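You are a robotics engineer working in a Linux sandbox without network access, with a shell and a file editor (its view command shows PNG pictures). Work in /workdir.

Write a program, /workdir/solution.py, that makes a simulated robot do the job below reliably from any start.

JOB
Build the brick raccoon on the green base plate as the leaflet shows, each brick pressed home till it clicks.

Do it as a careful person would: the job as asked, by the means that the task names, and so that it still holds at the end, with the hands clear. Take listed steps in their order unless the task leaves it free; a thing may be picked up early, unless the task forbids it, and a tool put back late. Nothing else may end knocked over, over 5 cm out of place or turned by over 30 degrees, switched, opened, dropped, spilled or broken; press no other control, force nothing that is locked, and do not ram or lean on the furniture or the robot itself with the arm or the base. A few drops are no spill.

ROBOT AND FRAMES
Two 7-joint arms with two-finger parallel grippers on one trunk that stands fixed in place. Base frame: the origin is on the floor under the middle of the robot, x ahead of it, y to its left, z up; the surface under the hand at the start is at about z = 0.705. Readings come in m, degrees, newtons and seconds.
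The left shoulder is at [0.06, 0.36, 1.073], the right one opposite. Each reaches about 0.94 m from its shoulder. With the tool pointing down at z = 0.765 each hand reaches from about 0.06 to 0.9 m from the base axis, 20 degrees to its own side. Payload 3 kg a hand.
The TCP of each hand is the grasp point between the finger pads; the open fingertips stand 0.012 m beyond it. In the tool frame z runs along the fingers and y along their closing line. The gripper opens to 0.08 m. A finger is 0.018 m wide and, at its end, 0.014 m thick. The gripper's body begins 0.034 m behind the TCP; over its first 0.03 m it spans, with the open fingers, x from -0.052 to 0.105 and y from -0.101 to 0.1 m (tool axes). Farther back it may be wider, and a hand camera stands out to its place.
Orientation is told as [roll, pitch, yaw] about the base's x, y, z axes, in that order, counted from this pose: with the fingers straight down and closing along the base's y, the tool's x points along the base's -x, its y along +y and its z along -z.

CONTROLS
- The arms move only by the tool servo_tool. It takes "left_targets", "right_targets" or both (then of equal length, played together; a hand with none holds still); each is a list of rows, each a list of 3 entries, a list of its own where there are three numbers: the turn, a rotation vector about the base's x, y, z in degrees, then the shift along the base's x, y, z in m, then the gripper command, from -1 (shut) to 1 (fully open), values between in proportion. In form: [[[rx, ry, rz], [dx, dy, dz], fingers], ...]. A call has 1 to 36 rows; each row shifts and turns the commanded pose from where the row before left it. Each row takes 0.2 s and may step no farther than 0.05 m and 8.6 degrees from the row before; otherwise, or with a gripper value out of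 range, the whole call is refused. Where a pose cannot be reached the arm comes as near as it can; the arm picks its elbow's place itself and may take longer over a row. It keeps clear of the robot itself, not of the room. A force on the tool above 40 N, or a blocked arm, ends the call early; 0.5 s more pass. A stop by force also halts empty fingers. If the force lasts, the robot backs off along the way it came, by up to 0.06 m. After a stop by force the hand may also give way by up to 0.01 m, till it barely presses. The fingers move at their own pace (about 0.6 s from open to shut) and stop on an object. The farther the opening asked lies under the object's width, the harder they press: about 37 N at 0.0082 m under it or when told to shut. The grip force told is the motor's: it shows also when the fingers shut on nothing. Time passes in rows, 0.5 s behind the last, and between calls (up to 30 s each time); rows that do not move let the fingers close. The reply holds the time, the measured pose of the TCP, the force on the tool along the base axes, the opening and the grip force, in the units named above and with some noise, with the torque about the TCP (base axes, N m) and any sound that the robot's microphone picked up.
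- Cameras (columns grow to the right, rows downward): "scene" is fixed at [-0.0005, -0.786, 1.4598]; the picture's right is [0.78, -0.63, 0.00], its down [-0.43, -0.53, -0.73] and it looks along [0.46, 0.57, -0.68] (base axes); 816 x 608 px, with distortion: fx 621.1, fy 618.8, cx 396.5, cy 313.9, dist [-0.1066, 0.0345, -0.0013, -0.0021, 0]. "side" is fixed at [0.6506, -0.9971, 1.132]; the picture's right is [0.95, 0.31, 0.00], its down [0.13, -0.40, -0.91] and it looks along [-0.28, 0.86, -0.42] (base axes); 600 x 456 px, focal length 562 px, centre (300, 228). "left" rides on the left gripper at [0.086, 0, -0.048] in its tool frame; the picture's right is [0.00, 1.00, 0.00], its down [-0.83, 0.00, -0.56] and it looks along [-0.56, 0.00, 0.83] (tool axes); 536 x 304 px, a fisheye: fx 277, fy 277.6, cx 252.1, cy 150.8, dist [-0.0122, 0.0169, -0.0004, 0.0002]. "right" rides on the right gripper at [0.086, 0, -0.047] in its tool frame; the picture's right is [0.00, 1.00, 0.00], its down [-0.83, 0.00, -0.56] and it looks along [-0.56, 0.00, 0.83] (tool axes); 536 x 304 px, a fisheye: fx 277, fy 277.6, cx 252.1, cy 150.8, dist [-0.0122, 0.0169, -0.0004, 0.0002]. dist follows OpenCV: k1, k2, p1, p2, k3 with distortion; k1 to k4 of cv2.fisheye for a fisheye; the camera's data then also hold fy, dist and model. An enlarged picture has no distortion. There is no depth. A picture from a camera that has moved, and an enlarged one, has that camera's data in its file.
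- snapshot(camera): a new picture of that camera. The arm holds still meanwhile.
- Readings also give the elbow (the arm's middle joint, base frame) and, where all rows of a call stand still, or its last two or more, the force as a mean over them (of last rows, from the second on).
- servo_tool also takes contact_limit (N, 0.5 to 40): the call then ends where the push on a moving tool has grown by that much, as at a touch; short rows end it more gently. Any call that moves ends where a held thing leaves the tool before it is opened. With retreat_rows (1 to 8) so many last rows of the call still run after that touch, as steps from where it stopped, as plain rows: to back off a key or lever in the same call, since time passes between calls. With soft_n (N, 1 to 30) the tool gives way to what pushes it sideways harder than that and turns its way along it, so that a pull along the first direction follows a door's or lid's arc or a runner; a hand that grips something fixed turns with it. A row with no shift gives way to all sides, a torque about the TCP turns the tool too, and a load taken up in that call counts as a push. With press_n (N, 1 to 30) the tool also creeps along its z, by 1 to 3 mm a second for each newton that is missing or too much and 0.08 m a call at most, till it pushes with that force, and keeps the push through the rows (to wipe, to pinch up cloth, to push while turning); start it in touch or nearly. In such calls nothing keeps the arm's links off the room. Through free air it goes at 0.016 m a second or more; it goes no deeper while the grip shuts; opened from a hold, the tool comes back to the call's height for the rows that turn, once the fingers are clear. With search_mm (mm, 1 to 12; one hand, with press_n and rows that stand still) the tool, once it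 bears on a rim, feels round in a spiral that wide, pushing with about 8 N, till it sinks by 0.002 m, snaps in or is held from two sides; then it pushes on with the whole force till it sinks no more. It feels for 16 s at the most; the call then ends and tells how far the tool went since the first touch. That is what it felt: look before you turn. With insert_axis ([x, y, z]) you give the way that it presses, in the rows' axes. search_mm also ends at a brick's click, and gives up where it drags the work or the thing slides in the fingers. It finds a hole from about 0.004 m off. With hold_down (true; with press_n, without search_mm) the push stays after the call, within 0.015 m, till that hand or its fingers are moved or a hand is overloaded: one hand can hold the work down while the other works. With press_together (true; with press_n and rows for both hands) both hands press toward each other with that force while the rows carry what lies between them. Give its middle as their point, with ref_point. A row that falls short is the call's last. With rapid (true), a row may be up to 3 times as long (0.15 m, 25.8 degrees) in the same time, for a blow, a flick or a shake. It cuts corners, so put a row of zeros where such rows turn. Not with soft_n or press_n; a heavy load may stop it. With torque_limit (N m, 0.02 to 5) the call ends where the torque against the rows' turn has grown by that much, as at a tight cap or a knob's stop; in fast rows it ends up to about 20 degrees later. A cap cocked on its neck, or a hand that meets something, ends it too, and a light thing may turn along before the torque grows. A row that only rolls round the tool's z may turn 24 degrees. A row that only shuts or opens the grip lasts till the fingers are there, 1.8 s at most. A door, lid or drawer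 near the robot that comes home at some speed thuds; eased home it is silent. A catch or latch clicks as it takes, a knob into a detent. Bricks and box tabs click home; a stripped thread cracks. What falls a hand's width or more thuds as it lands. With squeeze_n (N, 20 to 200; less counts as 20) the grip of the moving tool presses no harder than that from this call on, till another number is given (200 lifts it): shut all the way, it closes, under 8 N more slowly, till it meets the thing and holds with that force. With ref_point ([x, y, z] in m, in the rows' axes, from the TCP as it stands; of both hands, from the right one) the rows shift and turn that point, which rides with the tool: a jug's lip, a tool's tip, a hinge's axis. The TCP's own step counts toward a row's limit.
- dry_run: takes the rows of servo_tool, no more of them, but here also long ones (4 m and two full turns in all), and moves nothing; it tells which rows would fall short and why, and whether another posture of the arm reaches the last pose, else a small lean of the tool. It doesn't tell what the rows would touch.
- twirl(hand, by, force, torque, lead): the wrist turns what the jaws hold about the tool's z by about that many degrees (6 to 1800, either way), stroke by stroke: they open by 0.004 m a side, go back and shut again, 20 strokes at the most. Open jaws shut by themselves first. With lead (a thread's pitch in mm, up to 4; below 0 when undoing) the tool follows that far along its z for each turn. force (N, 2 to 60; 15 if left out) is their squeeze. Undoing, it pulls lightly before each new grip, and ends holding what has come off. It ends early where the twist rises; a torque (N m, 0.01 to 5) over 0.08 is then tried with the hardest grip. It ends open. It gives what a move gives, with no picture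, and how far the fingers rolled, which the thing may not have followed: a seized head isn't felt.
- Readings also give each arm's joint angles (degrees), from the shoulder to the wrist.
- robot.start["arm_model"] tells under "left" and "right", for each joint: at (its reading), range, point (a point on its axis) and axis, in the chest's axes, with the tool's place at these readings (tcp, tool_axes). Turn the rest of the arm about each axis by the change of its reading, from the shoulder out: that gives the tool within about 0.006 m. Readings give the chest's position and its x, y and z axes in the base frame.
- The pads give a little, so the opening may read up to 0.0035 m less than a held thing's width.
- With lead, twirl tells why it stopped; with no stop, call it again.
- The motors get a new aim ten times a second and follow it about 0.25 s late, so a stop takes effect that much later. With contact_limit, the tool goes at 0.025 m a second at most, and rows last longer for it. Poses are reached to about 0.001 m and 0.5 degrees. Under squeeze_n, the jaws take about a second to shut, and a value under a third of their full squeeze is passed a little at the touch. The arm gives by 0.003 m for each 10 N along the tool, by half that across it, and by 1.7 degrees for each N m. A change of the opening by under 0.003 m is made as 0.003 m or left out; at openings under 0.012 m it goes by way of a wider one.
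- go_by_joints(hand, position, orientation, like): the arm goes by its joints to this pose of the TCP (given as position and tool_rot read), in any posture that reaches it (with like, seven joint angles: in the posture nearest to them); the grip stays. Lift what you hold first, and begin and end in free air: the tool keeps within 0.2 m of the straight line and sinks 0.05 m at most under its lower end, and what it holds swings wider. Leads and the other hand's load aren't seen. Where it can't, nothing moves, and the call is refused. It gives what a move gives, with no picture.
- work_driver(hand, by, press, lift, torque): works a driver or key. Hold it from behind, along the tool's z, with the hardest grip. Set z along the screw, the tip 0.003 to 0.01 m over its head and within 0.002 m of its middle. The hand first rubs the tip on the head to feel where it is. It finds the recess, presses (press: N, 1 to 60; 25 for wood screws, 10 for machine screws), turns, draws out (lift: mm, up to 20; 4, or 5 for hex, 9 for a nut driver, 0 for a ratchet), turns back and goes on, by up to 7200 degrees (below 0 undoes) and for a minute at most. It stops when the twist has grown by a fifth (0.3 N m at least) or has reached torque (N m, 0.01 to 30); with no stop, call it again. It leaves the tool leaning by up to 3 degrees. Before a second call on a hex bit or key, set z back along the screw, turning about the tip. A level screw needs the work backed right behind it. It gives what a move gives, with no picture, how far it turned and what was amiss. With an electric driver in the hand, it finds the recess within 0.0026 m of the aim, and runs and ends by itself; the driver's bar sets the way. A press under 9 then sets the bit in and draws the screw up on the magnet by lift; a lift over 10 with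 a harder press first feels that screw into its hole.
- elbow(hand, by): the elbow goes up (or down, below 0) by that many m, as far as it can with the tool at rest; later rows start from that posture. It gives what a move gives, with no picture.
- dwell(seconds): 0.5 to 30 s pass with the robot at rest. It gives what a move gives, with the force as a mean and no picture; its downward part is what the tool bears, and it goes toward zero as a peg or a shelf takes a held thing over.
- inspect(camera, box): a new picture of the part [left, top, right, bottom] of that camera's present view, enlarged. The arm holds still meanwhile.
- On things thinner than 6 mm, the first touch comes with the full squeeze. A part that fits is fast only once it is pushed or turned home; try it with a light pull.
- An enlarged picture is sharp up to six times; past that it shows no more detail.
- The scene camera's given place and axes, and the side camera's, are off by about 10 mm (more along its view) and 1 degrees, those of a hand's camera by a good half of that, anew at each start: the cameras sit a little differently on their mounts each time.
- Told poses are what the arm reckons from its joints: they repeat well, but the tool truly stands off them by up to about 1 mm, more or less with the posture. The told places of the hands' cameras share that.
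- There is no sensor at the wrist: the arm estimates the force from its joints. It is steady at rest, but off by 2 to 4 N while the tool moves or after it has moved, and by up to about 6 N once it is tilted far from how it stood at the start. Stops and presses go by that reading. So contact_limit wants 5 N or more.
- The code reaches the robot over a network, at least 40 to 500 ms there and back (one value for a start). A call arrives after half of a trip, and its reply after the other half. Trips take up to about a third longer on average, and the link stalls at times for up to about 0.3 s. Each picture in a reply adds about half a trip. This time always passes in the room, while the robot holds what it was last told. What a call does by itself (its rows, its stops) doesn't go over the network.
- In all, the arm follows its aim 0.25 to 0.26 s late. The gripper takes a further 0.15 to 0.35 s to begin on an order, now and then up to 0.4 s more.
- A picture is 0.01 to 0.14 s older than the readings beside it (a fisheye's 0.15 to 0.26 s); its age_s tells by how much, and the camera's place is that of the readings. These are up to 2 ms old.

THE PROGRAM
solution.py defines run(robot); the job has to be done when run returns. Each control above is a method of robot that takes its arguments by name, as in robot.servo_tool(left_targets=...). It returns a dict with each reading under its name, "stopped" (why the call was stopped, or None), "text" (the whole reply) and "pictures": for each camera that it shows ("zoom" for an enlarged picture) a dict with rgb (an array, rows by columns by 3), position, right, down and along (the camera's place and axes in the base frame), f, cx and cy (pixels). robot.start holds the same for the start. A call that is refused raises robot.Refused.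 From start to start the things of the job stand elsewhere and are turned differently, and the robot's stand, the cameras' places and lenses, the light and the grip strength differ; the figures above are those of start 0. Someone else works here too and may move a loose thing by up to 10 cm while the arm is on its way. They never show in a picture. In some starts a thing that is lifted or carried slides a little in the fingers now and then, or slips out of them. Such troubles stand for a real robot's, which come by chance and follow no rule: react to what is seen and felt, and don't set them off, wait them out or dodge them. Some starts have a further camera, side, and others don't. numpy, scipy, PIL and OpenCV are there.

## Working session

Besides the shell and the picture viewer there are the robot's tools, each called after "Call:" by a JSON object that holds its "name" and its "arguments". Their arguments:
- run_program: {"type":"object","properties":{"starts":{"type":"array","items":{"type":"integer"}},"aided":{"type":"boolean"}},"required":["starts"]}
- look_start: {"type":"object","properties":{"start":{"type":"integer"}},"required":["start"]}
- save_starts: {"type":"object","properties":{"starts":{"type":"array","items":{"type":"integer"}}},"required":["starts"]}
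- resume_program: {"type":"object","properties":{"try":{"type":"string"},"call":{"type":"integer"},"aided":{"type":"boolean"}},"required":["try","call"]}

Start 0 reads:
time: 0.0
left_position: [0.5734, 0.1481, 1.0055]
left_tool_rot: [0.0, 0.0, -0.2]
left_ft_force: [0.0, 0.0, 0.0]
left_wrist_torque: [0.0, 0.0, 0.0]
left_grip_width: 0.08
left_grasp_force: 0.1
left_joint angles: [18.1, 5.5, 4.4, 121.9, -0.5, 52.7, 22.6]
left_elbow: [0.1651, 0.3191, 1.38]
right_position: [0.5284, -0.4489, 1.0352]
right_tool_rot: [0.0, 0.0, 0.0]
right_ft_force: [0.0, 0.0, 0.0]
right_wrist_torque: [0.0, 0.0, 0.0]
right_grip_width: 0.08
right_grasp_force: 0.0
right_joint angles: [-11.1, -9.6, 0.4, 135.1, 0.1, 54.5, -10.8]
right_elbow: [0.0879, -0.3649, 1.3981]
chest position: [0.0001, -0.0001, 1.0729]
chest axes: [[1.0, -0.0002, 0.0], [0.0002, 1.0, 0.0], [0.0, 0.0, 1.0]]
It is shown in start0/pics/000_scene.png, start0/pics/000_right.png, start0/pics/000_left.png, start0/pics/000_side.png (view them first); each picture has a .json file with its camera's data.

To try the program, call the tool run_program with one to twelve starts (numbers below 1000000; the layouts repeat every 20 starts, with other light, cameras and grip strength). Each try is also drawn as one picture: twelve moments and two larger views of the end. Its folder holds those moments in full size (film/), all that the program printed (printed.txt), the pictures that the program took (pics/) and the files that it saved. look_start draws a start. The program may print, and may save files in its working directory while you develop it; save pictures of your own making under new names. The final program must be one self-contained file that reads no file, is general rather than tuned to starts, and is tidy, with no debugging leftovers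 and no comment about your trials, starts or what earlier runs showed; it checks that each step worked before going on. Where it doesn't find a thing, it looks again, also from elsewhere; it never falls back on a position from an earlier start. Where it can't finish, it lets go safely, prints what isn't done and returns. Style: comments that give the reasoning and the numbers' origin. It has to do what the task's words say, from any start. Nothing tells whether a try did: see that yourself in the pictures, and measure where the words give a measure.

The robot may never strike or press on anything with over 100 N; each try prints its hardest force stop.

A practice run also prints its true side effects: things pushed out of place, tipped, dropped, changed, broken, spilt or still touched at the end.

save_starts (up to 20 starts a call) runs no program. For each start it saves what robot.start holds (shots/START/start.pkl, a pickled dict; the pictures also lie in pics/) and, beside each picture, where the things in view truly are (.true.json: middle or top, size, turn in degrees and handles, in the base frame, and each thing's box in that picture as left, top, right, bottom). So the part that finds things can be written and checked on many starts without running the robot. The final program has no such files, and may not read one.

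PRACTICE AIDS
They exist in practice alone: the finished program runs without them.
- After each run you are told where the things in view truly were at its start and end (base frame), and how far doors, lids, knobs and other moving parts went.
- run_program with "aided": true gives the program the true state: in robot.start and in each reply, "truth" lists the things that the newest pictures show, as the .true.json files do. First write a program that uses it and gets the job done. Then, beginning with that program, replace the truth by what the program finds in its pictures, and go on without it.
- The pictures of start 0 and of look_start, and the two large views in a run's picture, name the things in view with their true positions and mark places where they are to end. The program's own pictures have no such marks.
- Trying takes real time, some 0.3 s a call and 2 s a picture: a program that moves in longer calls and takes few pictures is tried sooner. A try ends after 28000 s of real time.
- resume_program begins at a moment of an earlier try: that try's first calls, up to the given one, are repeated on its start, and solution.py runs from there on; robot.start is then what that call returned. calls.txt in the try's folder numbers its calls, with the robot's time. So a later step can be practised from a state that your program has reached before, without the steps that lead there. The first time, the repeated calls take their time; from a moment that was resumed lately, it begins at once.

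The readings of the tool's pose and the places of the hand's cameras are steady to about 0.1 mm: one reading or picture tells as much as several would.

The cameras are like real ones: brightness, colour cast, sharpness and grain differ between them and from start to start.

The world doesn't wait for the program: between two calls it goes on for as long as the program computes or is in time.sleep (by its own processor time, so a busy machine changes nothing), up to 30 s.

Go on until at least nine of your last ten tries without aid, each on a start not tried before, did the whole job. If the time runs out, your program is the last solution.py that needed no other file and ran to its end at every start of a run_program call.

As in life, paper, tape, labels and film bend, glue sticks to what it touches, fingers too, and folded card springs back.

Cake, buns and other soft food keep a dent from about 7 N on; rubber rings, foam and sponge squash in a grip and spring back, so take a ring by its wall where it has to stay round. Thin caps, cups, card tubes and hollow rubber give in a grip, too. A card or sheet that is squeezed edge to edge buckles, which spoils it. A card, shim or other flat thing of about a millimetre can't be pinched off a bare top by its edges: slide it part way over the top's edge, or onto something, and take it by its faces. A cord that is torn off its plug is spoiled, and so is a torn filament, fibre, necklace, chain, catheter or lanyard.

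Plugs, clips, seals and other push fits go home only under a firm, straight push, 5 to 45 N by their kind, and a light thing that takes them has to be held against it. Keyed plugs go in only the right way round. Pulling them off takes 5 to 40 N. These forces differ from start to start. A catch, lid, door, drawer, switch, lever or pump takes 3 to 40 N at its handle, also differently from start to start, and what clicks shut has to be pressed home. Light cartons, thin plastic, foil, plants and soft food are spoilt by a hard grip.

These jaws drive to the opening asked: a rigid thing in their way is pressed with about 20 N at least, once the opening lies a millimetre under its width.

```bash
cd /workdir; ls -laR . | head -60; cat start0/pics/*.json; nproc; free -g; python3 -c "import cv2, scipy, numpy; print(cv2.__version__, scipy.__version__, numpy.__version__)"
```

```text
.:
total 16
drwxr-xr-x  4 agent agent 4096 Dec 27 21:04 .
drwxr-xr-x 22 root  root  4096 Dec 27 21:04 ..
drwxr-xr-x  2 agent agent 4096 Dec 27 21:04 pics
drwxr-xr-x  3 agent agent 4096 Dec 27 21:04 start0

./pics:
total 8
drwxr-xr-x 2 agent agent 4096 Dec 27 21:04 .
drwxr-xr-x 4 agent agent 4096 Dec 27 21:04 ..

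./start0:
total 12
drwxr-xr-x 3 agent agent 4096 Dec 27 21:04 .
drwxr-xr-x 4 agent agent 4096 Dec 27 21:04 ..
drwxr-xr-x 2 agent agent 4096 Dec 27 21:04 pics

./start0/pics:
total 1644
drwxr-xr-x 2 agent agent   4096 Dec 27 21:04 .
drwxr-xr-x 3 agent agent   4096 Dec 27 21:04 ..
-rw-r--r-- 1 agent agent    272 Jan  1  1970 000_left.json
-rw-r--r-- 1 agent agent 225689 Jan  1  1970 000_left.png
-rw-r--r-- 1 agent agent    274 Jan  1  1970 000_right.json
-rw-r--r-- 1 agent agent 256581 Jan  1  1970 000_right.png
-rw-r--r-- 1 agent agent    277 Jan  1  1970 000_scene.json
-rw-r--r-- 1 agent agent 754805 Jan  1  1970 000_scene.png
-rw-r--r-- 1 agent agent    194 Jan  1  1970 000_side.json
-rw-r--r-- 1 agent agent 412280 Jan  1  1970 000_side.png
{"position": [0.4874, 0.1484, 1.053], "right": [0.0033, 1.0, 0.0004], "down": [0.8274, -0.0029, 0.5617], "along": [0.5617, -0.0015, -0.8274], "f": 277.0, "cx": 252.1, "cy": 150.8, "fy": 277.6, "dist": [-0.0122, 0.0169, -0.0004, 0.0002], "model": "fisheye", "age_s": 0.201}{"position": [0.4426, -0.4488, 1.0829], "right": [0.0014, 1.0, 0.0003], "down": [0.8271, -0.0013, 0.5621], "along": [0.5621, -0.0006, -0.8271], "f": 277.0, "cx": 252.1, "cy": 150.8, "fy": 277.6, "dist": [-0.0122, 0.0169, -0.0004, 0.0002], "model": "fisheye", "age_s": 0.178}{"position": [-0.0005, -0.786, 1.4598], "right": [0.779, -0.627, 0.0], "down": [-0.4253, -0.5285, -0.7347], "along": [0.4606, 0.5724, -0.6784], "f": 621.1, "cx": 396.5, "cy": 313.9, "fy": 618.8, "dist": [-0.1066, 0.0345, -0.0013, -0.0021, 0], "model": "radial", "age_s": 0.039}{"position": [0.6506, -0.9971, 1.132], "right": [0.951, 0.3091, 0.0], "down": [0.1309, -0.4027, -0.9059], "along": [-0.28, 0.8615, -0.4235], "f": 561.6, "cx": 300.0, "cy": 228.0, "age_s": 0.075}2
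               total        used        free      shared  buff/cache   available
Mem:               3           0           3           0           0           3
Swap:              0           0           0
4.12.0 1.16.1 2.3.5
```

View /workdir/start0/pics/000_scene.png

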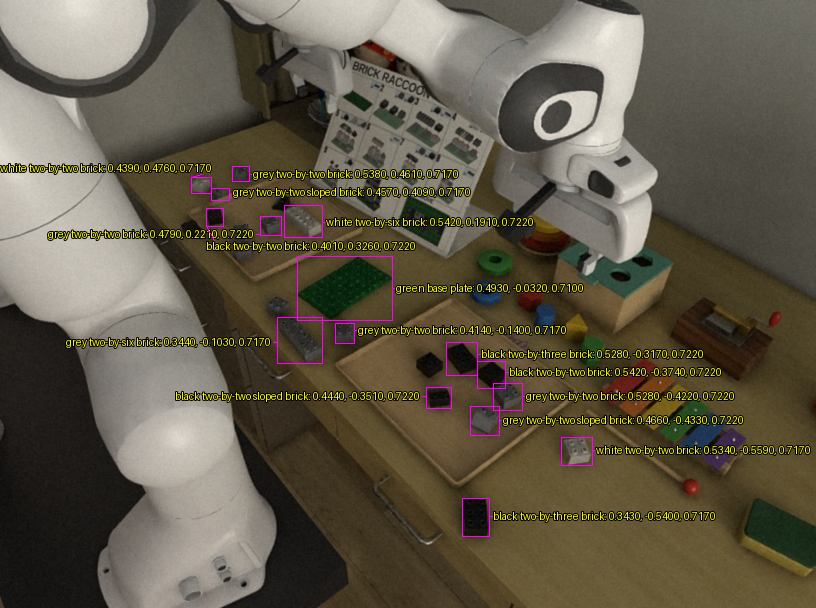

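View /workdir/start0/pics/000_right.png

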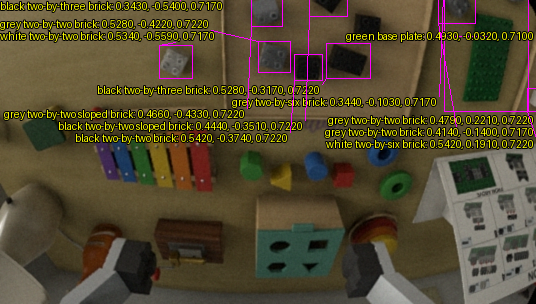

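View /workdir/start0/pics/000_left.png

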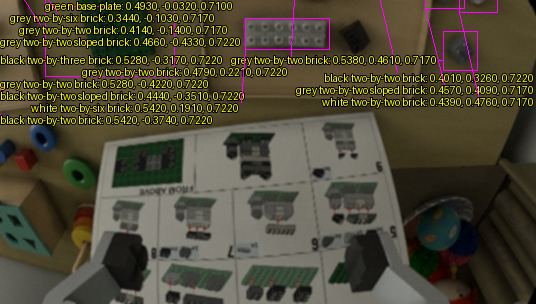

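View /workdir/start0/pics/000_side.png

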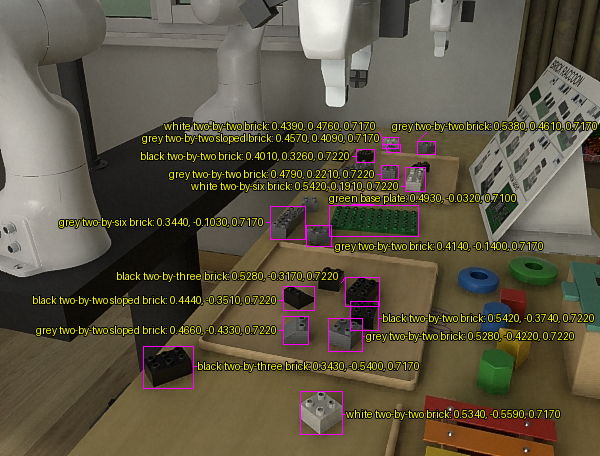

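Call:
{"name": "save_starts", "arguments": {"starts": [0,1,2,3,4,5,6,7,8,9,10,11,12,13,14,15,16,17,18,19]}}

```text
shots/0: start.pkl, pics/000_scene.true.json, pics/000_right.true.json, pics/000_left.true.json, pics/000_side.true.json
shots/1: start.pkl, pics/000_scene.true.json, pics/000_right.true.json, pics/000_left.true.json, pics/000_side.true.json
shots/2: start.pkl, pics/000_scene.true.json, pics/000_right.true.json, pics/000_left.true.json, pics/000_side.true.json
shots/3: start.pkl, pics/000_scene.true.json, pics/000_right.true.json, pics/000_left.true.json, pics/000_side.true.json
shots/4: start.pkl, pics/000_scene.true.json, pics/000_right.true.json, pics/000_left.true.json, pics/000_side.true.json
shots/5: start.pkl, pics/000_scene.true.json, pics/000_right.true.json, pics/000_left.true.json, pics/000_side.true.json
shots/6: start.pkl, pics/000_scene.true.json, pics/000_right.true.json, pics/000_left.true.json, pics/000_side.true.json
shots/7: start.pkl, pics/000_scene.true.json, pics/000_right.true.json, pics/000_left.true.json, pics/000_side.true.json
shots/8: start.pkl, pics/000_scene.true.json, pics/000_right.true.json, pics/000_left.true.json, pics/000_side.true.json
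shots/9: start.pkl, pics/000_scene.true.json, pics/000_right.true.json, pics/000_left.true.json, pics/000_side.true.json
shots/10: start.pkl, pics/000_scene.true.json, pics/000_right.true.json, pics/000_left.true.json, pics/000_side.true.json
shots/11: start.pkl, pics/000_scene.true.json, pics/000_right.true.json, pics/000_left.true.json, pics/000_side.true.json
shots/12: start.pkl, pics/000_scene.true.json, pics/000_right.true.json, pics/000_left.true.json, pics/000_side.true.json
shots/13: start.pkl, pics/000_scene.true.json, pics/000_right.true.json, pics/000_left.true.json, pics/000_side.true.json
shots/14: start.pkl, pics/000_scene.true.json, pics/000_right.true.json, pics/000_left.true.json, pics/000_side.true.json
shots/15: start.pkl, pics/000_scene.true.json, pics/000_right.true.json, pics/000_left.true.json, pics/000_side.true.json
shots/16: start.pkl, pics/000_scene.true.json, pics/000_right.true.json, pics/000_left.true.json, pics/000_side.true.json
shots/17: start.pkl, pics/000_scene.true.json, pics/000_right.true.json, pics/000_left.true.json, pics/000_side.true.json
shots/18: start.pkl, pics/000_scene.true.json, pics/000_right.true.json, pics/000_left.true.json, pics/000_side.true.json
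shots/19: start.pkl, pics/000_scene.true.json, pics/000_right.true.json, pics/000_left.true.json, pics/000_side.true.json
```

```bash
cd /workdir; ls -R shots | head -50; ls pics | head; cat shots/0/pics/*scene.true.json 2>/dev/null | head -100
```

```text
shots:
0
1
10
11
12
13
14
15
16
17
18
19
2
3
4
5
6
7
8
9

shots/0:
pics
start.pkl

shots/0/pics:
000_left.json
000_left.png
000_left.true.json
000_right.json
000_right.png
000_right.true.json
000_scene.json
000_scene.png
000_scene.true.json
000_side.json
000_side.png
000_side.true.json

shots/1:
pics
start.pkl

shots/1/pics:
000_left.json
000_left.png
000_left.true.json
000_right.json
000_right.png
{"time_s": 0.0, "things": [{"name": "green base plate", "centre": [0.493, -0.032, 0.71], "size": [0.16, 0.096, 0.011], "yaw": -173.0, "tilt": 0, "foot_top_z": [0.705, 0.716], "box": [297, 256, 392, 320]}, {"name": "black two-by-three brick", "centre": [0.528, -0.317, 0.722], "size": [0.048, 0.032, 0.023], "yaw": -102.0, "tilt": 0, "foot_top_z": [0.71, 0.733], "box": [446, 342, 477, 375]}, {"name": "black two-by-three brick", "centre": [0.343, -0.54, 0.717], "size": [0.048, 0.032, 0.023], "yaw": -131.0, "tilt": 0, "foot_top_z": [0.705, 0.728], "box": [462, 498, 489, 536]}, {"name": "grey two-by-two brick", "centre": [0.479, 0.221, 0.722], "size": [0.032, 0.032, 0.023], "yaw": 87.0, "tilt": 0, "foot_top_z": [0.71, 0.733], "box": [260, 216, 281, 235]}, {"name": "grey two-by-six brick", "centre": [0.344, -0.103, 0.717], "size": [0.096, 0.032, 0.023], "yaw": -93.0, "tilt": 0, "foot_top_z": [0.705, 0.728], "box": [277, 317, 322, 363]}, {"name": "black two-by-two brick", "centre": [0.401, 0.326, 0.722], "size": [0.032, 0.032, 0.023], "yaw": 68.0, "tilt": 0, "foot_top_z": [0.71, 0.733], "box": [206, 208, 223, 226]}, {"name": "grey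 two-by-two brick", "centre": [0.538, 0.461, 0.717], "size": [0.032, 0.032, 0.023], "yaw": 53.0, "tilt": 0, "foot_top_z": [0.705, 0.728], "box": [232, 166, 249, 181]}, {"name": "white two-by-two brick", "centre": [0.534, -0.559, 0.717], "size": [0.032, 0.032, 0.023], "yaw": 149.0, "tilt": 0, "foot_top_z": [0.705, 0.728], "box": [561, 437, 592, 465]}, {"name": "grey two-by-two brick", "centre": [0.528, -0.422, 0.722], "size": [0.032, 0.032, 0.023], "yaw": -105.0, "tilt": 0, "foot_top_z": [0.71, 0.733], "box": [493, 383, 522, 410]}, {"name": "grey two-by-two brick", "centre": [0.414, -0.14, 0.717], "size": [0.032, 0.032, 0.023], "yaw": 142.0, "tilt": 0, "foot_top_z": [0.705, 0.728], "box": [335, 323, 354, 343]}, {"name": "grey two-by-two sloped brick", "centre": [0.457, 0.409, 0.717], "size": [0.032, 0.032, 0.023], "yaw": -2.0, "tilt": 0, "foot_top_z": [0.705, 0.728], "box": [211, 188, 229, 200]}, {"name": "white two-by-two brick", "centre": [0.439, 0.476, 0.717], "size": [0.032, 0.032, 0.023], "yaw": -57.0, "tilt": 0, "foot_top_z": [0.705, 0.728], "box": [191, 177, 211, 193]}, {"name": "grey two-by-two sloped brick", "centre": [0.466, -0.433, 0.722], "size": [0.032, 0.032, 0.023], "yaw": -163.0, "tilt": 0, "foot_top_z": [0.71, 0.733], "box": [470, 406, 499, 435]}, {"name": "black two-by-two sloped brick", "centre": [0.444, -0.351, 0.722], "size": [0.032, 0.032, 0.023], "yaw": 61.0, "tilt": 0, "foot_top_z": [0.71, 0.733], "box": [426, 387, 451, 408]}, {"name": "white two-by-six brick", "centre": [0.542, 0.191, 0.722], "size": [0.096, 0.032, 0.023], "yaw": -89.0, "tilt": 0, "foot_top_z": [0.71, 0.733], "box": [284, 205, 322, 237]}, {"name": "black two-by-two brick", "centre": [0.542, -0.374, 0.722], "size": [0.032, 0.032, 0.023], "yaw": 90.0, "tilt": 0, "foot_top_z": [0.71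, 0.733], "box": [477, 361, 505, 388]}]}
```

```bash
cd /workdir; python3 -c "
import pickle,json
d=pickle.load(open('shots/0/start.pkl','rb'))
for k,v in d.items():
    if k=='pictures':
        for c,p in v.items(): print(c,{a:(b.shape if a=='rgb' else b) for a,b in p.items()})
    else: print(k,v)
for s in range(20):
    d=pickle.load(open(f'shots/{s}/start.pkl','rb'))
    th={}
    for c in d['pictures']:
        t=json.load(open(f'shots/{s}/pics/000_{c}.true.json'))
        for x in t['things']: th[(x['name'],tuple(x['centre']))]=x
    from collections import Counter
    print(s,list(d['pictures']),d['left_position'],d['right_position'],len(th))
    for (n,c),x in th.items():
        if 'brick' not in n: print('   ',x)
    print('    ',sorted(Counter(n.replace('two-by-','').replace(' brick','') for n,c in th).items()))
"
```

```text
stopped None
text time: 0.0
left_position: [0.5734, 0.1481, 1.0055]
left_tool_rot: [0.0, 0.0, -0.2]
left_ft_force: [0.0, 0.0, 0.0]
left_wrist_torque: [0.0, 0.0, 0.0]
left_grip_width: 0.08
left_grasp_force: 0.1
left_joint angles: [18.1, 5.5, 4.4, 121.9, -0.5, 52.7, 22.6]
left_elbow: [0.1651, 0.3191, 1.38]
right_position: [0.5284, -0.4489, 1.0352]
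right_tool_rot: [0.0, 0.0, 0.0]
right_ft_force: [0.0, 0.0, 0.0]
right_wrist_torque: [0.0, 0.0, 0.0]
right_grip_width: 0.08
right_grasp_force: 0.0
right_joint angles: [-11.1, -9.6, 0.4, 135.1, 0.1, 54.5, -10.8]
right_elbow: [0.0879, -0.3649, 1.3981]
chest position: [0.0001, -0.0001, 1.0729]
chest axes: [[1.0, -0.0002, 0.0], [0.0002, 1.0, 0.0], [0.0, 0.0, 1.0]]
time 0.0
left_position [0.5734, 0.1481, 1.0055]
left_tool_rot [0.0, 0.0, -0.2]
left_ft_force [0.0, 0.0, 0.0]
left_wrist_torque [0.0, 0.0, 0.0]
left_grip_width 0.08
left_grasp_force 0.1
left_joint angles [18.1, 5.5, 4.4, 121.9, -0.5, 52.7, 22.6]
left_elbow [0.1651, 0.3191, 1.38]
right_position [0.5284, -0.4489, 1.0352]
right_tool_rot [0.0, 0.0, 0.0]
right_ft_force [0.0, 0.0, 0.0]
right_wrist_torque [0.0, 0.0, 0.0]
right_grip_width 0.08
right_grasp_force 0.0
right_joint angles [-11.1, -9.6, 0.4, 135.1, 0.1, 54.5, -10.8]
right_elbow [0.0879, -0.3649, 1.3981]
chest position [0.0001, -0.0001, 1.0729]
chest axes [[1.0, -0.0002, 0.0], [0.0002, 1.0, 0.0], [0.0, 0.0, 1.0]]
scene {'position': array([-5.0000e-04, -7.8600e-01,  1.4598e+00]), 'right': array([ 0.779, -0.627,  0.   ]), 'down': array([-0.4253, -0.5285, -0.7347]), 'along': array([ 0.4606,  0.5724, -0.6784]), 'f': 621.1, 'cx': 396.5, 'cy': 313.9, 'fy': 618.8, 'dist': array([-0.1066,  0.0345, -0.0013, -0.0021,  0.    ]), 'model': 'radial', 'age_s': 0.039, 'rgb': (608, 816, 3)}
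right {'position': array([ 0.4426, -0.4488,  1.0829]), 'right': array([1.4e-03, 1.0e+00, 3.0e-04]), 'down': array([ 0.8271, -0.0013,  0.5621]), 'along': array([ 5.621e-01, -6.000e-04, -8.271e-01]), 'f': 277.0, 'cx': 252.1, 'cy': 150.8, 'fy': 277.6, 'dist': array([-0.0122,  0.0169, -0.0004,  0.0002]), 'model': 'fisheye', 'age_s': 0.178, 'rgb': (304, 536, 3)}
left {'position': array([0.4874, 0.1484, 1.053 ]), 'right': array([3.3e-03, 1.0e+00, 4.0e-04]), 'down': array([ 0.8274, -0.0029,  0.5617]), 'along': array([ 0.5617, -0.0015, -0.8274]), 'f': 277.0, 'cx': 252.1, 'cy': 150.8, 'fy': 277.6, 'dist': array([-0.0122,  0.0169, -0.0004,  0.0002]), 'model': 'fisheye', 'age_s': 0.201, 'rgb': (304, 536, 3)}
side {'position': array([ 0.6506, -0.9971,  1.132 ]), 'right': array([0.951 , 0.3091, 0.    ]), 'down': array([ 0.1309, -0.4027, -0.9059]), 'along': array([-0.28  ,  0.8615, -0.4235]), 'f': 561.6, 'cx': 300.0, 'cy': 228.0, 'age_s': 0.075, 'rgb': (456, 600, 3)}
arm_model {'left': {'at': [18.07, 5.46, 4.41, 121.89, -0.52, 52.69, 22.64], 'range': [[-164.0, 164.0], [-99.0, 99.0], [-164.0, 164.0], [6.0, 174.0], [-164.0, 164.0], [-33.0, 179.0], [-209.0, 119.0]], 'point': [[0.06, 0.36, 0.0], [0.06, 0.36, 0.0], [0.0886, 0.3507, 0.3146], [0.1645, 0.3192, 0.3067], [0.4924, 0.1823, 0.1395], [0.4924, 0.1823, 0.1395], [0.5735, 0.1482, 0.0324]], 'axis': [[0.0, 0.0, -1.0], [0.3102, 0.9507, 0.0], [-0.0905, 0.0295, -0.9955], [0.3821, 0.9241, -0.0073], [-0.7331, 0.3079, 0.6064], [0.3872, 0.922, -0.0002], [0.0004, 0.0, 1.0]], 'slides': [False, False, False, False, False, False, False], 'tcp': [0.5734, 0.1482, -0.0676], 'tool_axes': [[-1.0, 0.0025, 0.0004], [0.0025, 1.0, 0.0], [-0.0004, 0.0, -1.0]]}, 'right': {'at': [-11.15, -9.62, 0.41, 135.14, 0.07, 54.49, -10.76], 'range': [[-164.0, 164.0], [-99.0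, 99.0], [-164.0, 164.0], [6.0, 174.0], [-164.0, 164.0], [-33.0, 179.0], [-209.0, 119.0]], 'point': [[0.06, -0.36, 0.0], [0.06, -0.36, 0.0], [0.0082, -0.3498, 0.3116], [0.0881, -0.3649, 0.3253], [0.4422, -0.4323, 0.1694], [0.4422, -0.4323, 0.1694], [0.5286, -0.4488, 0.0624]], 'axis': [[0.0, 0.0, 1.0], [0.1934, 0.9811, 0.0], [-0.164, 0.0323, 0.9859], [0.1865, 0.9825, -0.0012], [0.7995, -0.1525, -0.581], [0.1872, 0.9823, -0.0002], [-0.0002, -0.0001, -1.0]], 'slides': [False, False, False, False, False, False, False], 'tcp': [0.5286, -0.4488, -0.0376], 'tool_axes': [[-1.0, 0.0006, 0.0002], [0.0006, 1.0, -0.0001], [-0.0002, -0.0001, -1.0]]}}
0 ['scene', 'right', 'left', 'side'] [0.5734, 0.1481, 1.0055] [0.5284, -0.4489, 1.0352] 16
    {'name': 'green base plate', 'centre': [0.493, -0.032, 0.71], 'size': [0.16, 0.096, 0.011], 'yaw': -173.0, 'tilt': 0, 'foot_top_z': [0.705, 0.716], 'box': [329, 205, 418, 236]}
     [('black three', 2), ('black two', 2), ('black two sloped', 1), ('green base plate', 1), ('grey six', 1), ('grey two', 4), ('grey two sloped', 2), ('white six', 1), ('white two', 2)]
1 ['scene', 'right', 'left', 'side'] [0.624, 0.2546, 0.9438] [0.4815, -0.2133, 1.0336] 16
    {'name': 'green base plate', 'centre': [0.648, 0.028, 0.71], 'size': [0.16, 0.096, 0.011], 'yaw': -74.0, 'tilt': 0, 'foot_top_z': [0.705, 0.716], 'box': [268, 223, 347, 267]}
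     [('black three', 2), ('black two', 2), ('black two sloped', 1), ('green base plate', 1), ('grey six', 1), ('grey two', 4), ('grey two sloped', 2), ('white six', 1), ('white two', 2)]
2 ['scene', 'right', 'left', 'side'] [0.6287, 0.1509, 0.9833] [0.5011, -0.2707, 0.9484] 16
    {'name': 'green base plate', 'centre': [0.581, -0.023, 0.71], 'size': [0.16, 0.096, 0.011], 'yaw': -100.0, 'tilt': 0, 'foot_top_z': [0.705, 0.716], 'box': [362, 203, 423, 252]}
     [('black three', 2), ('black two', 2), ('black two sloped', 1), ('green base plate', 1), ('grey six', 1), ('grey two', 4), ('grey two sloped', 2), ('white six', 1), ('white two', 2)]
3 ['scene', 'right', 'left', 'side'] [0.4949, 0.2431, 0.973] [0.6262, -0.2434, 1.0325] 16
    {'name': 'green base plate', 'centre': [0.691, -0.015, 0.71], 'size': [0.16, 0.096, 0.011], 'yaw': -140.0, 'tilt': 0, 'foot_top_z': [0.705, 0.716], 'box': [291, 259, 385, 303]}
     [('black three', 2), ('black two', 2), ('black two sloped', 1), ('green base plate', 1), ('grey six', 1), ('grey two', 4), ('grey two sloped', 2), ('white six', 1), ('white two', 2)]
4 ['scene', 'right', 'left', 'side'] [0.5364, 0.1359, 1.0037] [0.5101, -0.2529, 1.0359] 16
    {'name': 'green base plate', 'centre': [0.664, -0.033, 0.71], 'size': [0.16, 0.096, 0.011], 'yaw': -90.0, 'tilt': 0, 'foot_top_z': [0.705, 0.716], 'box': [272, 208, 358, 251]}
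     [('black three', 2), ('black two', 2), ('black two sloped', 1), ('green base plate', 1), ('grey six', 1), ('grey two', 4), ('grey two sloped', 2), ('white six', 1), ('white two', 2)]
5 ['scene', 'right', 'left', 'side'] [0.6148, 0.1099, 1.0031] [0.6068, -0.314, 1.031] 16
    {'name': 'green base plate', 'centre': [0.543, -0.053, 0.71], 'size': [0.16, 0.096, 0.011], 'yaw': -156.0, 'tilt': 0, 'foot_top_z': [0.705, 0.716], 'box': [336, 264, 433, 299]}
     [('black three', 2), ('black two', 2), ('black two sloped', 1), ('green base plate', 1), ('grey six', 1), ('grey two', 4), ('grey two sloped', 2), ('white six', 1), ('white two', 2)]
6 ['scene', 'right', 'left', 'side'] [0.5402, 0.1871, 0.9477] [0.5863, -0.2806, 1.0031] 16
    {'name': 'green base plate', 'centre': [0.512, 0.011, 0.71], 'size': [0.16, 0.096, 0.011], 'yaw': -95.0, 'tilt': 0, 'foot_top_z': [0.705, 0.716], 'box': [252, 187, 325, 233]}
     [('black three', 2), ('black two', 2), ('black two sloped', 1), ('green base plate', 1), ('grey six', 1), ('grey two', 4), ('grey two sloped', 2), ('white six', 1), ('white two', 2)]
7 ['scene', 'right', 'left', 'side'] [0.5057, 0.3311, 1.0206] [0.479, -0.0785, 1.0041] 16
    {'name': 'green base plate', 'centre': [0.656, 0.107, 0.71], 'size': [0.16, 0.096, 0.011], 'yaw': -10.0, 'tilt': 0, 'foot_top_z': [0.705, 0.716], 'box': [297, 234, 374, 261]}
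     [('black three', 2), ('black two', 2), ('black two sloped', 1), ('green base plate', 1), ('grey six', 1), ('grey two', 4), ('grey two sloped', 2), ('white six', 1), ('white two', 2)]
8 ['scene', 'right', 'left', 'side'] [0.4286, 0.3872, 0.9625] [0.588, -0.121, 0.9691] 16
    {'name': 'green base plate', 'centre': [0.511, 0.062, 0.71], 'size': [0.16, 0.096, 0.011], 'yaw': -76.0, 'tilt': 0, 'foot_top_z': [0.705, 0.716], 'box': [239, 164, 321, 225]}
     [('black three', 2), ('black two', 2), ('black two sloped', 1), ('green base plate', 1), ('grey six', 1), ('grey two', 4), ('grey two sloped', 2), ('white six', 1), ('white two', 2)]
9 ['scene', 'right', 'left', 'side'] [0.4994, 0.3146, 1.04] [0.6502, -0.2303, 0.969] 16
    {'name': 'green base plate', 'centre': [0.679, 0.081, 0.71], 'size': [0.16, 0.096, 0.011], 'yaw': -11.0, 'tilt': 0, 'foot_top_z': [0.705, 0.716], 'box': [246, 250, 329, 281]}
     [('black three', 2), ('black two', 2), ('black two sloped', 1), ('green base plate', 1), ('grey six', 1), ('grey two', 4), ('grey two sloped', 2), ('white six', 1), ('white two', 2)]
10 ['scene', 'right', 'left', 'side'] [0.6099, 0.1819, 0.9667] [0.5874, -0.2412, 0.9845] 16
    {'name': 'green base plate', 'centre': [0.659, 0.022, 0.71], 'size': [0.16, 0.096, 0.011], 'yaw': 153.0, 'tilt': 0, 'foot_top_z': [0.705, 0.716], 'box': [253, 239, 359, 283]}
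     [('black three', 2), ('black two', 2), ('black two sloped', 1), ('green base plate', 1), ('grey six', 1), ('grey two', 4), ('grey two sloped', 2), ('white six', 1), ('white two', 2)]
11 ['scene', 'right', 'left', 'side'] [0.6533, 0.1776, 0.9894] [0.4472, -0.2784, 0.9873] 16
    {'name': 'green base plate', 'centre': [0.709, 0.011, 0.71], 'size': [0.16, 0.096, 0.011], 'yaw': -148.0, 'tilt': 0, 'foot_top_z': [0.705, 0.716], 'box': [223, 201, 300, 226]}
     [('black three', 2), ('black two', 2), ('black two sloped', 1), ('green base plate', 1), ('grey six', 1), ('grey two', 4), ('grey two sloped', 2), ('white six', 1), ('white two', 2)]
12 ['scene', 'right', 'left', 'side'] [0.5023, 0.2552, 0.9564] [0.5266, -0.1515, 1.0412] 16
    {'name': 'green base plate', 'centre': [0.658, 0.077, 0.71], 'size': [0.16, 0.096, 0.011], 'yaw': 28.0, 'tilt': 0, 'foot_top_z': [0.705, 0.716], 'box': [257, 215, 344, 252]}
     [('black three', 2), ('black two', 2), ('black two sloped', 1), ('green base plate', 1), ('grey six', 1), ('grey two', 4), ('grey two sloped', 2), ('white six', 1), ('white two', 2)]
13 ['scene', 'right', 'left', 'side'] [0.5442, 0.2293, 0.9689] [0.6415, -0.2319, 1.0046] 16
    {'name': 'green base plate', 'centre': [0.638, -0.093, 0.71], 'size': [0.16, 0.096, 0.011], 'yaw': -27.0, 'tilt': 0, 'foot_top_z': [0.705, 0.716], 'box': [341, 242, 425, 268]}
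     [('black three', 2), ('black two', 2), ('black two sloped', 1), ('green base plate', 1), ('grey six', 1), ('grey two', 4), ('grey two sloped', 2), ('white six', 1), ('white two', 2)]
14 ['scene', 'right', 'left', 'side'] [0.634, 0.2134, 1.0083] [0.5842, -0.2695, 1.0003] 16
    {'name': 'green base plate', 'centre': [0.74, -0.028, 0.71], 'size': [0.16, 0.096, 0.011], 'yaw': 123.0, 'tilt': 0, 'foot_top_z': [0.705, 0.716], 'box': [274, 218, 352, 243]}
     [('black three', 2), ('black two', 2), ('black two sloped', 1), ('green base plate', 1), ('grey six', 1), ('grey two', 4), ('grey two sloped', 2), ('white six', 1), ('white two', 2)]
15 ['scene', 'right', 'left', 'side'] [0.5544, 0.2955, 1.0426] [0.5801, -0.2226, 0.9943] 16
    {'name': 'green base plate', 'centre': [0.522, 0.06, 0.71], 'size': [0.16, 0.096, 0.011], 'yaw': 77.0, 'tilt': 0, 'foot_top_z': [0.705, 0.716], 'box': [317, 222, 373, 258]}
     [('black three', 2), ('black two', 2), ('black two sloped', 1), ('green base plate', 1), ('grey six', 1), ('grey two', 4), ('grey two sloped', 2), ('white six', 1), ('white two', 2)]
16 ['scene', 'right', 'left', 'side'] [0.561, 0.4087, 1.0451] [0.6703, -0.1807, 1.0116] 16
    {'name': 'green base plate', 'centre': [0.724, 0.123, 0.71], 'size': [0.16, 0.096, 0.011], 'yaw': 53.0, 'tilt': 0, 'foot_top_z': [0.705, 0.716], 'box': [291, 231, 362, 264]}
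     [('black three', 2), ('black two', 2), ('black two sloped', 1), ('green base plate', 1), ('grey six', 1), ('grey two', 4), ('grey two sloped', 2), ('white six', 1), ('white two', 2)]
17 ['scene', 'right', 'left', 'side'] [0.5867, 0.251, 0.9616] [0.5855, -0.1291, 1.0266] 16
    {'name': 'green base plate', 'centre': [0.602, -0.022, 0.71], 'size': [0.16, 0.096, 0.011], 'yaw': -68.0, 'tilt': 0, 'foot_top_z': [0.705, 0.716], 'box': [330, 232, 406, 264]}
     [('black three', 2), ('black two', 2), ('black two sloped', 1), ('green base plate', 1), ('grey six', 1), ('grey two', 4), ('grey two sloped', 2), ('white six', 1), ('white two', 2)]
18 ['scene', 'right', 'left', 'side'] [0.571, 0.1227, 0.9938] [0.4697, -0.2274, 1.0257] 16
    {'name': 'green base plate', 'centre': [0.697, -0.062, 0.71], 'size': [0.16, 0.096, 0.011], 'yaw': 28.0, 'tilt': 0, 'foot_top_z': [0.705, 0.716], 'box': [312, 217, 400, 262]}
     [('black three', 2), ('black two', 2), ('black two sloped', 1), ('green base plate', 1), ('grey six', 1), ('grey two', 4), ('grey two sloped', 2), ('white six', 1), ('white two', 2)]
19 ['scene', 'right', 'left', 'side'] [0.5842, 0.2258, 1.0266] [0.5424, -0.2716, 0.9812] 16
    {'name': 'green base plate', 'centre': [0.695, 0.045, 0.71], 'size': [0.16, 0.096, 0.011], 'yaw': -155.0, 'tilt': 0, 'foot_top_z': [0.705, 0.716], 'box': [272, 237, 366, 279]}
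     [('black three', 2), ('black two', 2), ('black two sloped', 1), ('green base plate', 1), ('grey six', 1), ('grey two', 4), ('grey two sloped', 2), ('white six', 1), ('white two', 2)]
```

View /workdir/shots/0/pics/000_scene.png

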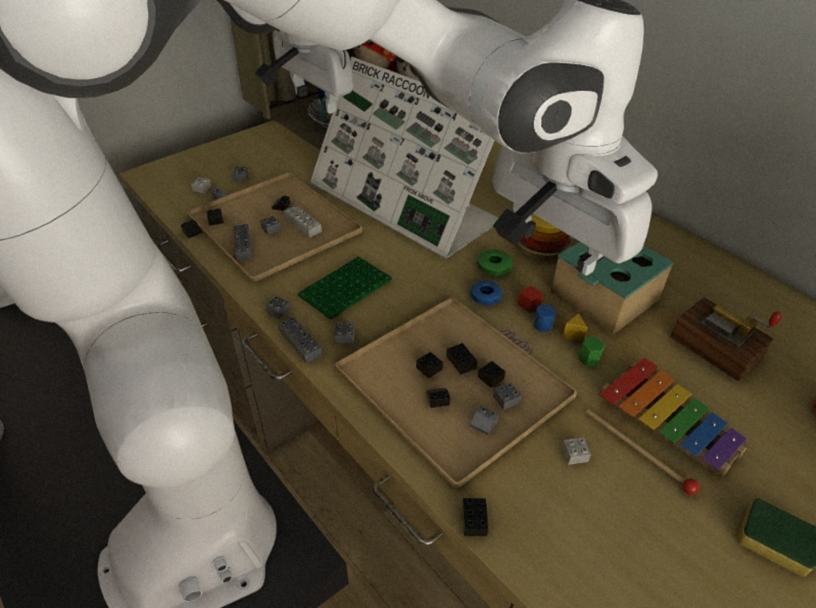

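```bash
cd /workdir; mkdir -p view; python3 -c "
import cv2,numpy as np
for k in range(5):
    ims=[cv2.imread(f'shots/{s}/pics/000_scene.png') for s in range(4*k,4*k+4)]
    ims=[cv2.resize(i,(816,608)) for i in ims]
    cv2.imwrite(f'view/scenes{k}.png',np.vstack([np.hstack(ims[:2]),np.hstack(ims[2:])]))
"
python3 -c "
import pickle
for s in range(20):
    d=pickle.load(open(f'/workdir/shots/{s}/start.pkl','rb'))
    p=d['pictures']
    print(s,d['chest position'],d['chest axes'][0],d['left_tool_rot'],d['right_tool_rot'],p['scene']['position'],p['scene']['rgb'].shape,p['left']['rgb'].shape,p['left']['f'],p['left']['cx'],p['left']['cy'],p['right']['f'],p['right']['cx'], d['arm_model']['left']['point'][0])
"
```

```text
0 [0.0001, -0.0001, 1.0729] [1.0, -0.0002, 0.0] [0.0, 0.0, -0.2] [0.0, 0.0, 0.0] [-5.0000e-04 -7.8600e-01  1.4598e+00] (608, 816, 3) (304, 536, 3) 277.0 252.1 150.8 277.0 252.1 [0.06, 0.36, 0.0]
1 [-0.0001, 0.0, 1.073] [1.0, -0.0002, 0.0] [0.0, 0.0, 0.0] [0.0, 0.0, 0.0] [ 0.6981 -1.0775  1.6765] (608, 816, 3) (304, 536, 3) 277.0 252.1 150.8 277.0 252.1 [0.06, 0.36, 0.0]
2 [0.0001, -0.0001, 1.0731] [1.0, -0.0002, 0.0] [0.0, 0.0, 0.0] [0.0, 0.0, 0.0] [ 1.014  -0.6028  1.5432] (608, 816, 3) (304, 536, 3) 277.0 252.1 150.8 277.0 252.1 [0.06, 0.36, 0.0]
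3 [-0.0, 0.0, 1.073] [1.0, -0.0002, 0.0] [0.0, 0.0, 0.0] [0.0, 0.1, -0.1] [0.054  0.5769 1.4092] (608, 816, 3) (304, 536, 3) 277.0 252.1 150.8 277.0 252.1 [0.06, 0.36, 0.0]
4 [0.0001, 0.0001, 1.0729] [1.0, -0.0002, 0.0] [0.0, -0.1, -0.1] [0.0, 0.0, 0.0] [1.1219 0.1958 1.6795] (608, 816, 3) (304, 536, 3) 277.0 252.1 150.8 277.0 252.1 [0.06, 0.36, 0.0]
5 [-0.0001, -0.0, 1.0728] [1.0, -0.0002, 0.0] [0.0, 0.0, 0.0] [0.0, 0.0, 0.0] [ 0.1847 -0.8133  1.4678] (608, 816, 3) (304, 536, 3) 277.0 252.1 150.8 277.0 252.1 [0.06, 0.36, 0.0]
6 [0.0, -0.0, 1.0729] [1.0, -0.0002, 0.0] [0.0, 0.0, 0.0] [0.1, 0.1, -0.1] [0.1185 0.6929 1.511 ] (608, 816, 3) (304, 536, 3) 277.0 252.1 150.8 277.0 252.1 [0.06, 0.36, 0.0]
7 [-0.0001, 0.0002, 1.0731] [1.0, -0.0002, 0.0] [0.0, 0.0, 0.0] [0.0, 0.0, 0.0] [0.1024 0.8317 1.5412] (608, 816, 3) (304, 536, 3) 277.0 252.1 150.8 277.0 252.1 [0.06, 0.36, 0.0]
8 [-0.0001, 0.0002, 1.073] [1.0, -0.0002, 0.0] [0.0, 0.0, 0.0] [0.0, 0.0, 0.0] [0.7892 0.6938 1.5295] (608, 816, 3) (304, 536, 3) 277.0 252.1 150.8 277.0 252.1 [0.06, 0.36, 0.0]
9 [-0.0001, -0.0001, 1.0731] [1.0, -0.0002, 0.0] [0.0, 0.0, 0.1] [0.0, -0.1, 0.0] [1.1667 0.0293 1.6809] (608, 816, 3) (304, 536, 3) 277.0 252.1 150.8 277.0 252.1 [0.06, 0.36, 0.0]
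10 [-0.0, -0.0002, 1.073] [1.0, -0.0002, 0.0] [0.0, 0.0, 0.0] [0.0, 0.0, 0.0] [0.2438 0.696  1.5431] (608, 816, 3) (304, 536, 3) 277.0 252.1 150.8 277.0 252.1 [0.06, 0.36, 0.0]
11 [0.0001, 0.0, 1.073] [1.0, -0.0002, 0.0] [0.0, 0.0, 0.0] [0.0, -0.1, 0.0] [1.1389 0.0077 1.6494] (608, 816, 3) (304, 536, 3) 277.0 252.1 150.8 277.0 252.1 [0.06, 0.36, 0.0]
12 [-0.0002, 0.0, 1.0729] [1.0, -0.0002, 0.0] [0.0, -0.1, 0.0] [0.1, 0.1, -0.1] [0.1127 0.8369 1.4354] (608, 816, 3) (304, 536, 3) 277.0 252.1 150.8 277.0 252.1 [0.06, 0.36, 0.0]
13 [-0.0001, -0.0, 1.0729] [1.0, -0.0002, 0.0] [0.0, 0.0, 0.0] [0.0, -0.1, 0.1] [ 0.1472 -0.744   1.4699] (608, 816, 3) (304, 536, 3) 277.0 252.1 150.8 277.0 252.1 [0.06, 0.36, 0.0]
14 [0.0, 0.0, 1.0732] [1.0, -0.0002, 0.0] [0.0, 0.0, 0.0] [0.0, 0.0, 0.0] [0.1517 0.6282 1.4385] (608, 816, 3) (304, 536, 3) 277.0 252.1 150.8 277.0 252.1 [0.06, 0.36, 0.0]
15 [0.0001, 0.0001, 1.073] [1.0, 0.0, 0.0] [0.0, 0.0, 0.0] [0.0, 0.0, 0.0] [0.1623 0.7512 1.5669] (608, 816, 3) (304, 536, 3) 277.0 252.1 150.8 277.0 252.1 [0.06, 0.36, 0.0]
16 [-0.0001, -0.0001, 1.073] [1.0, 0.0, 0.0] [0.0, -0.1, 0.1] [0.0, 0.0, 0.0] [0.1852 0.837  1.3834] (608, 816, 3) (304, 536, 3) 277.0 252.1 150.8 277.0 252.1 [0.06, 0.36, 0.0]
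17 [-0.0001, 0.0, 1.073] [1.0, -0.0002, 0.0] [0.0, 0.0, 0.0] [0.0, 0.0, 0.0] [ 0.2302 -0.7597  1.4465] (608, 816, 3) (304, 536, 3) 277.0 252.1 150.8 277.0 252.1 [0.06, 0.36, 0.0]
18 [-0.0001, 0.0001, 1.073] [1.0, -0.0002, 0.0] [0.0, 0.0, 0.0] [0.1, 0.1, 0.0] [0.9317 0.4801 1.6251] (608, 816, 3) (304, 536, 3) 277.0 252.1 150.8 277.0 252.1 [0.06, 0.36, 0.0]
19 [0.0001, 0.0001, 1.073] [1.0, -0.0002, 0.0] [0.0, -0.1, 0.0] [0.0, 0.0, 0.0] [0.2048 0.7444 1.493 ] (608, 816, 3) (304, 536, 3) 277.0 252.1 150.8 277.0 252.1 [0.06, 0.36, 0.0]
```

View /workdir/view/scenes0.png

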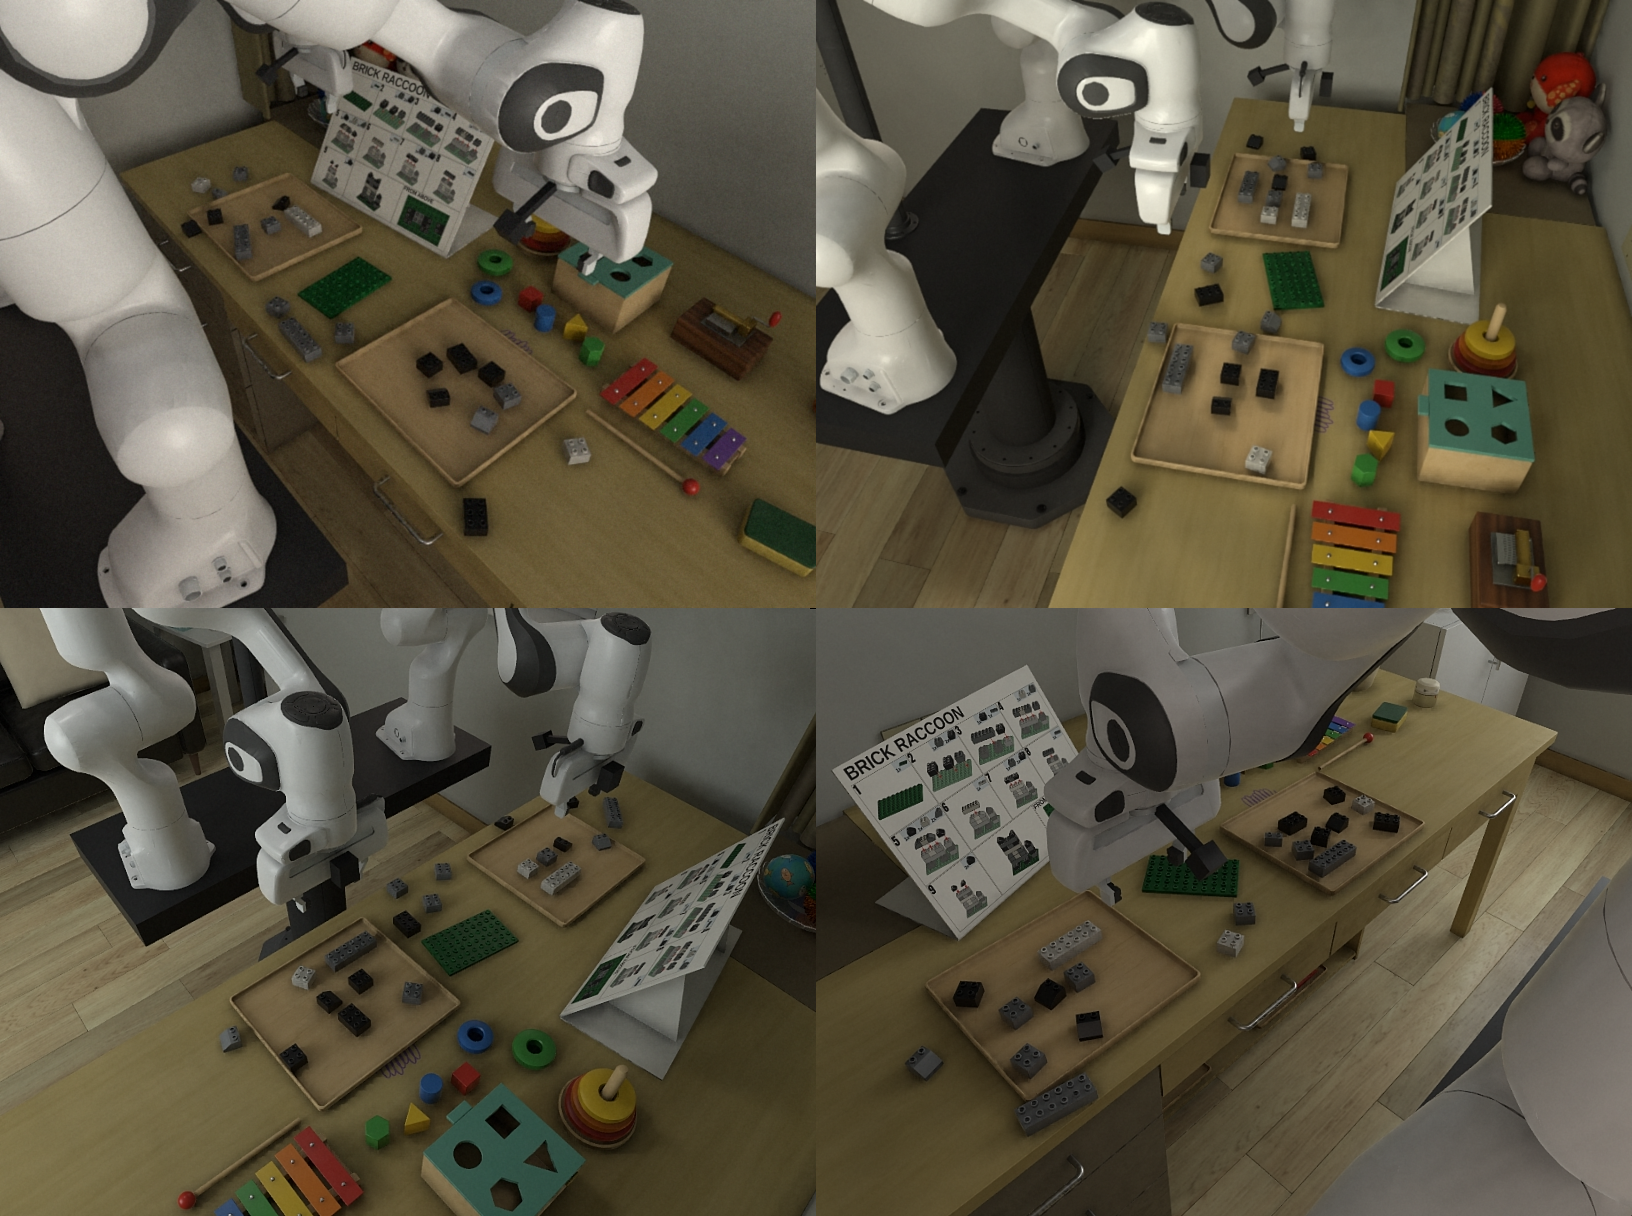

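```bash
cd /workdir; cat > solution.py <<'EOF'
import numpy as np, cv2
def run(robot):
    s=robot.start
    print([m for m in dir(robot) if not m.startswith('_')])
    r=robot.inspect(camera='scene',box=[300,50,500,260])
    print(r['text']); print({k:(v.shape if k=='rgb' else v) for k,v in r['pictures']['zoom'].items()})
    # left hand back, tilted to face the leaflet
    rows=[[[0,-3.0,0],[-0.012,-0.002,-0.008],1]]*10
    r=robot.servo_tool(left_targets=rows)
    print(r['text']); print(r.keys()); print(r['pictures'].keys())
    r=robot.snapshot(camera='left')
    print(r['text'])
    r=robot.inspect(camera='left',box=[120,0,420,170])
    print(r['text']); print({k:(v.shape if k=='rgb' else v) for k,v in r['pictures']['zoom'].items()})
    r=robot.inspect(camera='left',box=[120,100,420,300])
    print(r['text']); print({k:(v.shape if k=='rgb' else v) for k,v in r['pictures']['zoom'].items()})
    if 'truth' in r: print(r['truth'])
EOF
```

```text
(no output)
```

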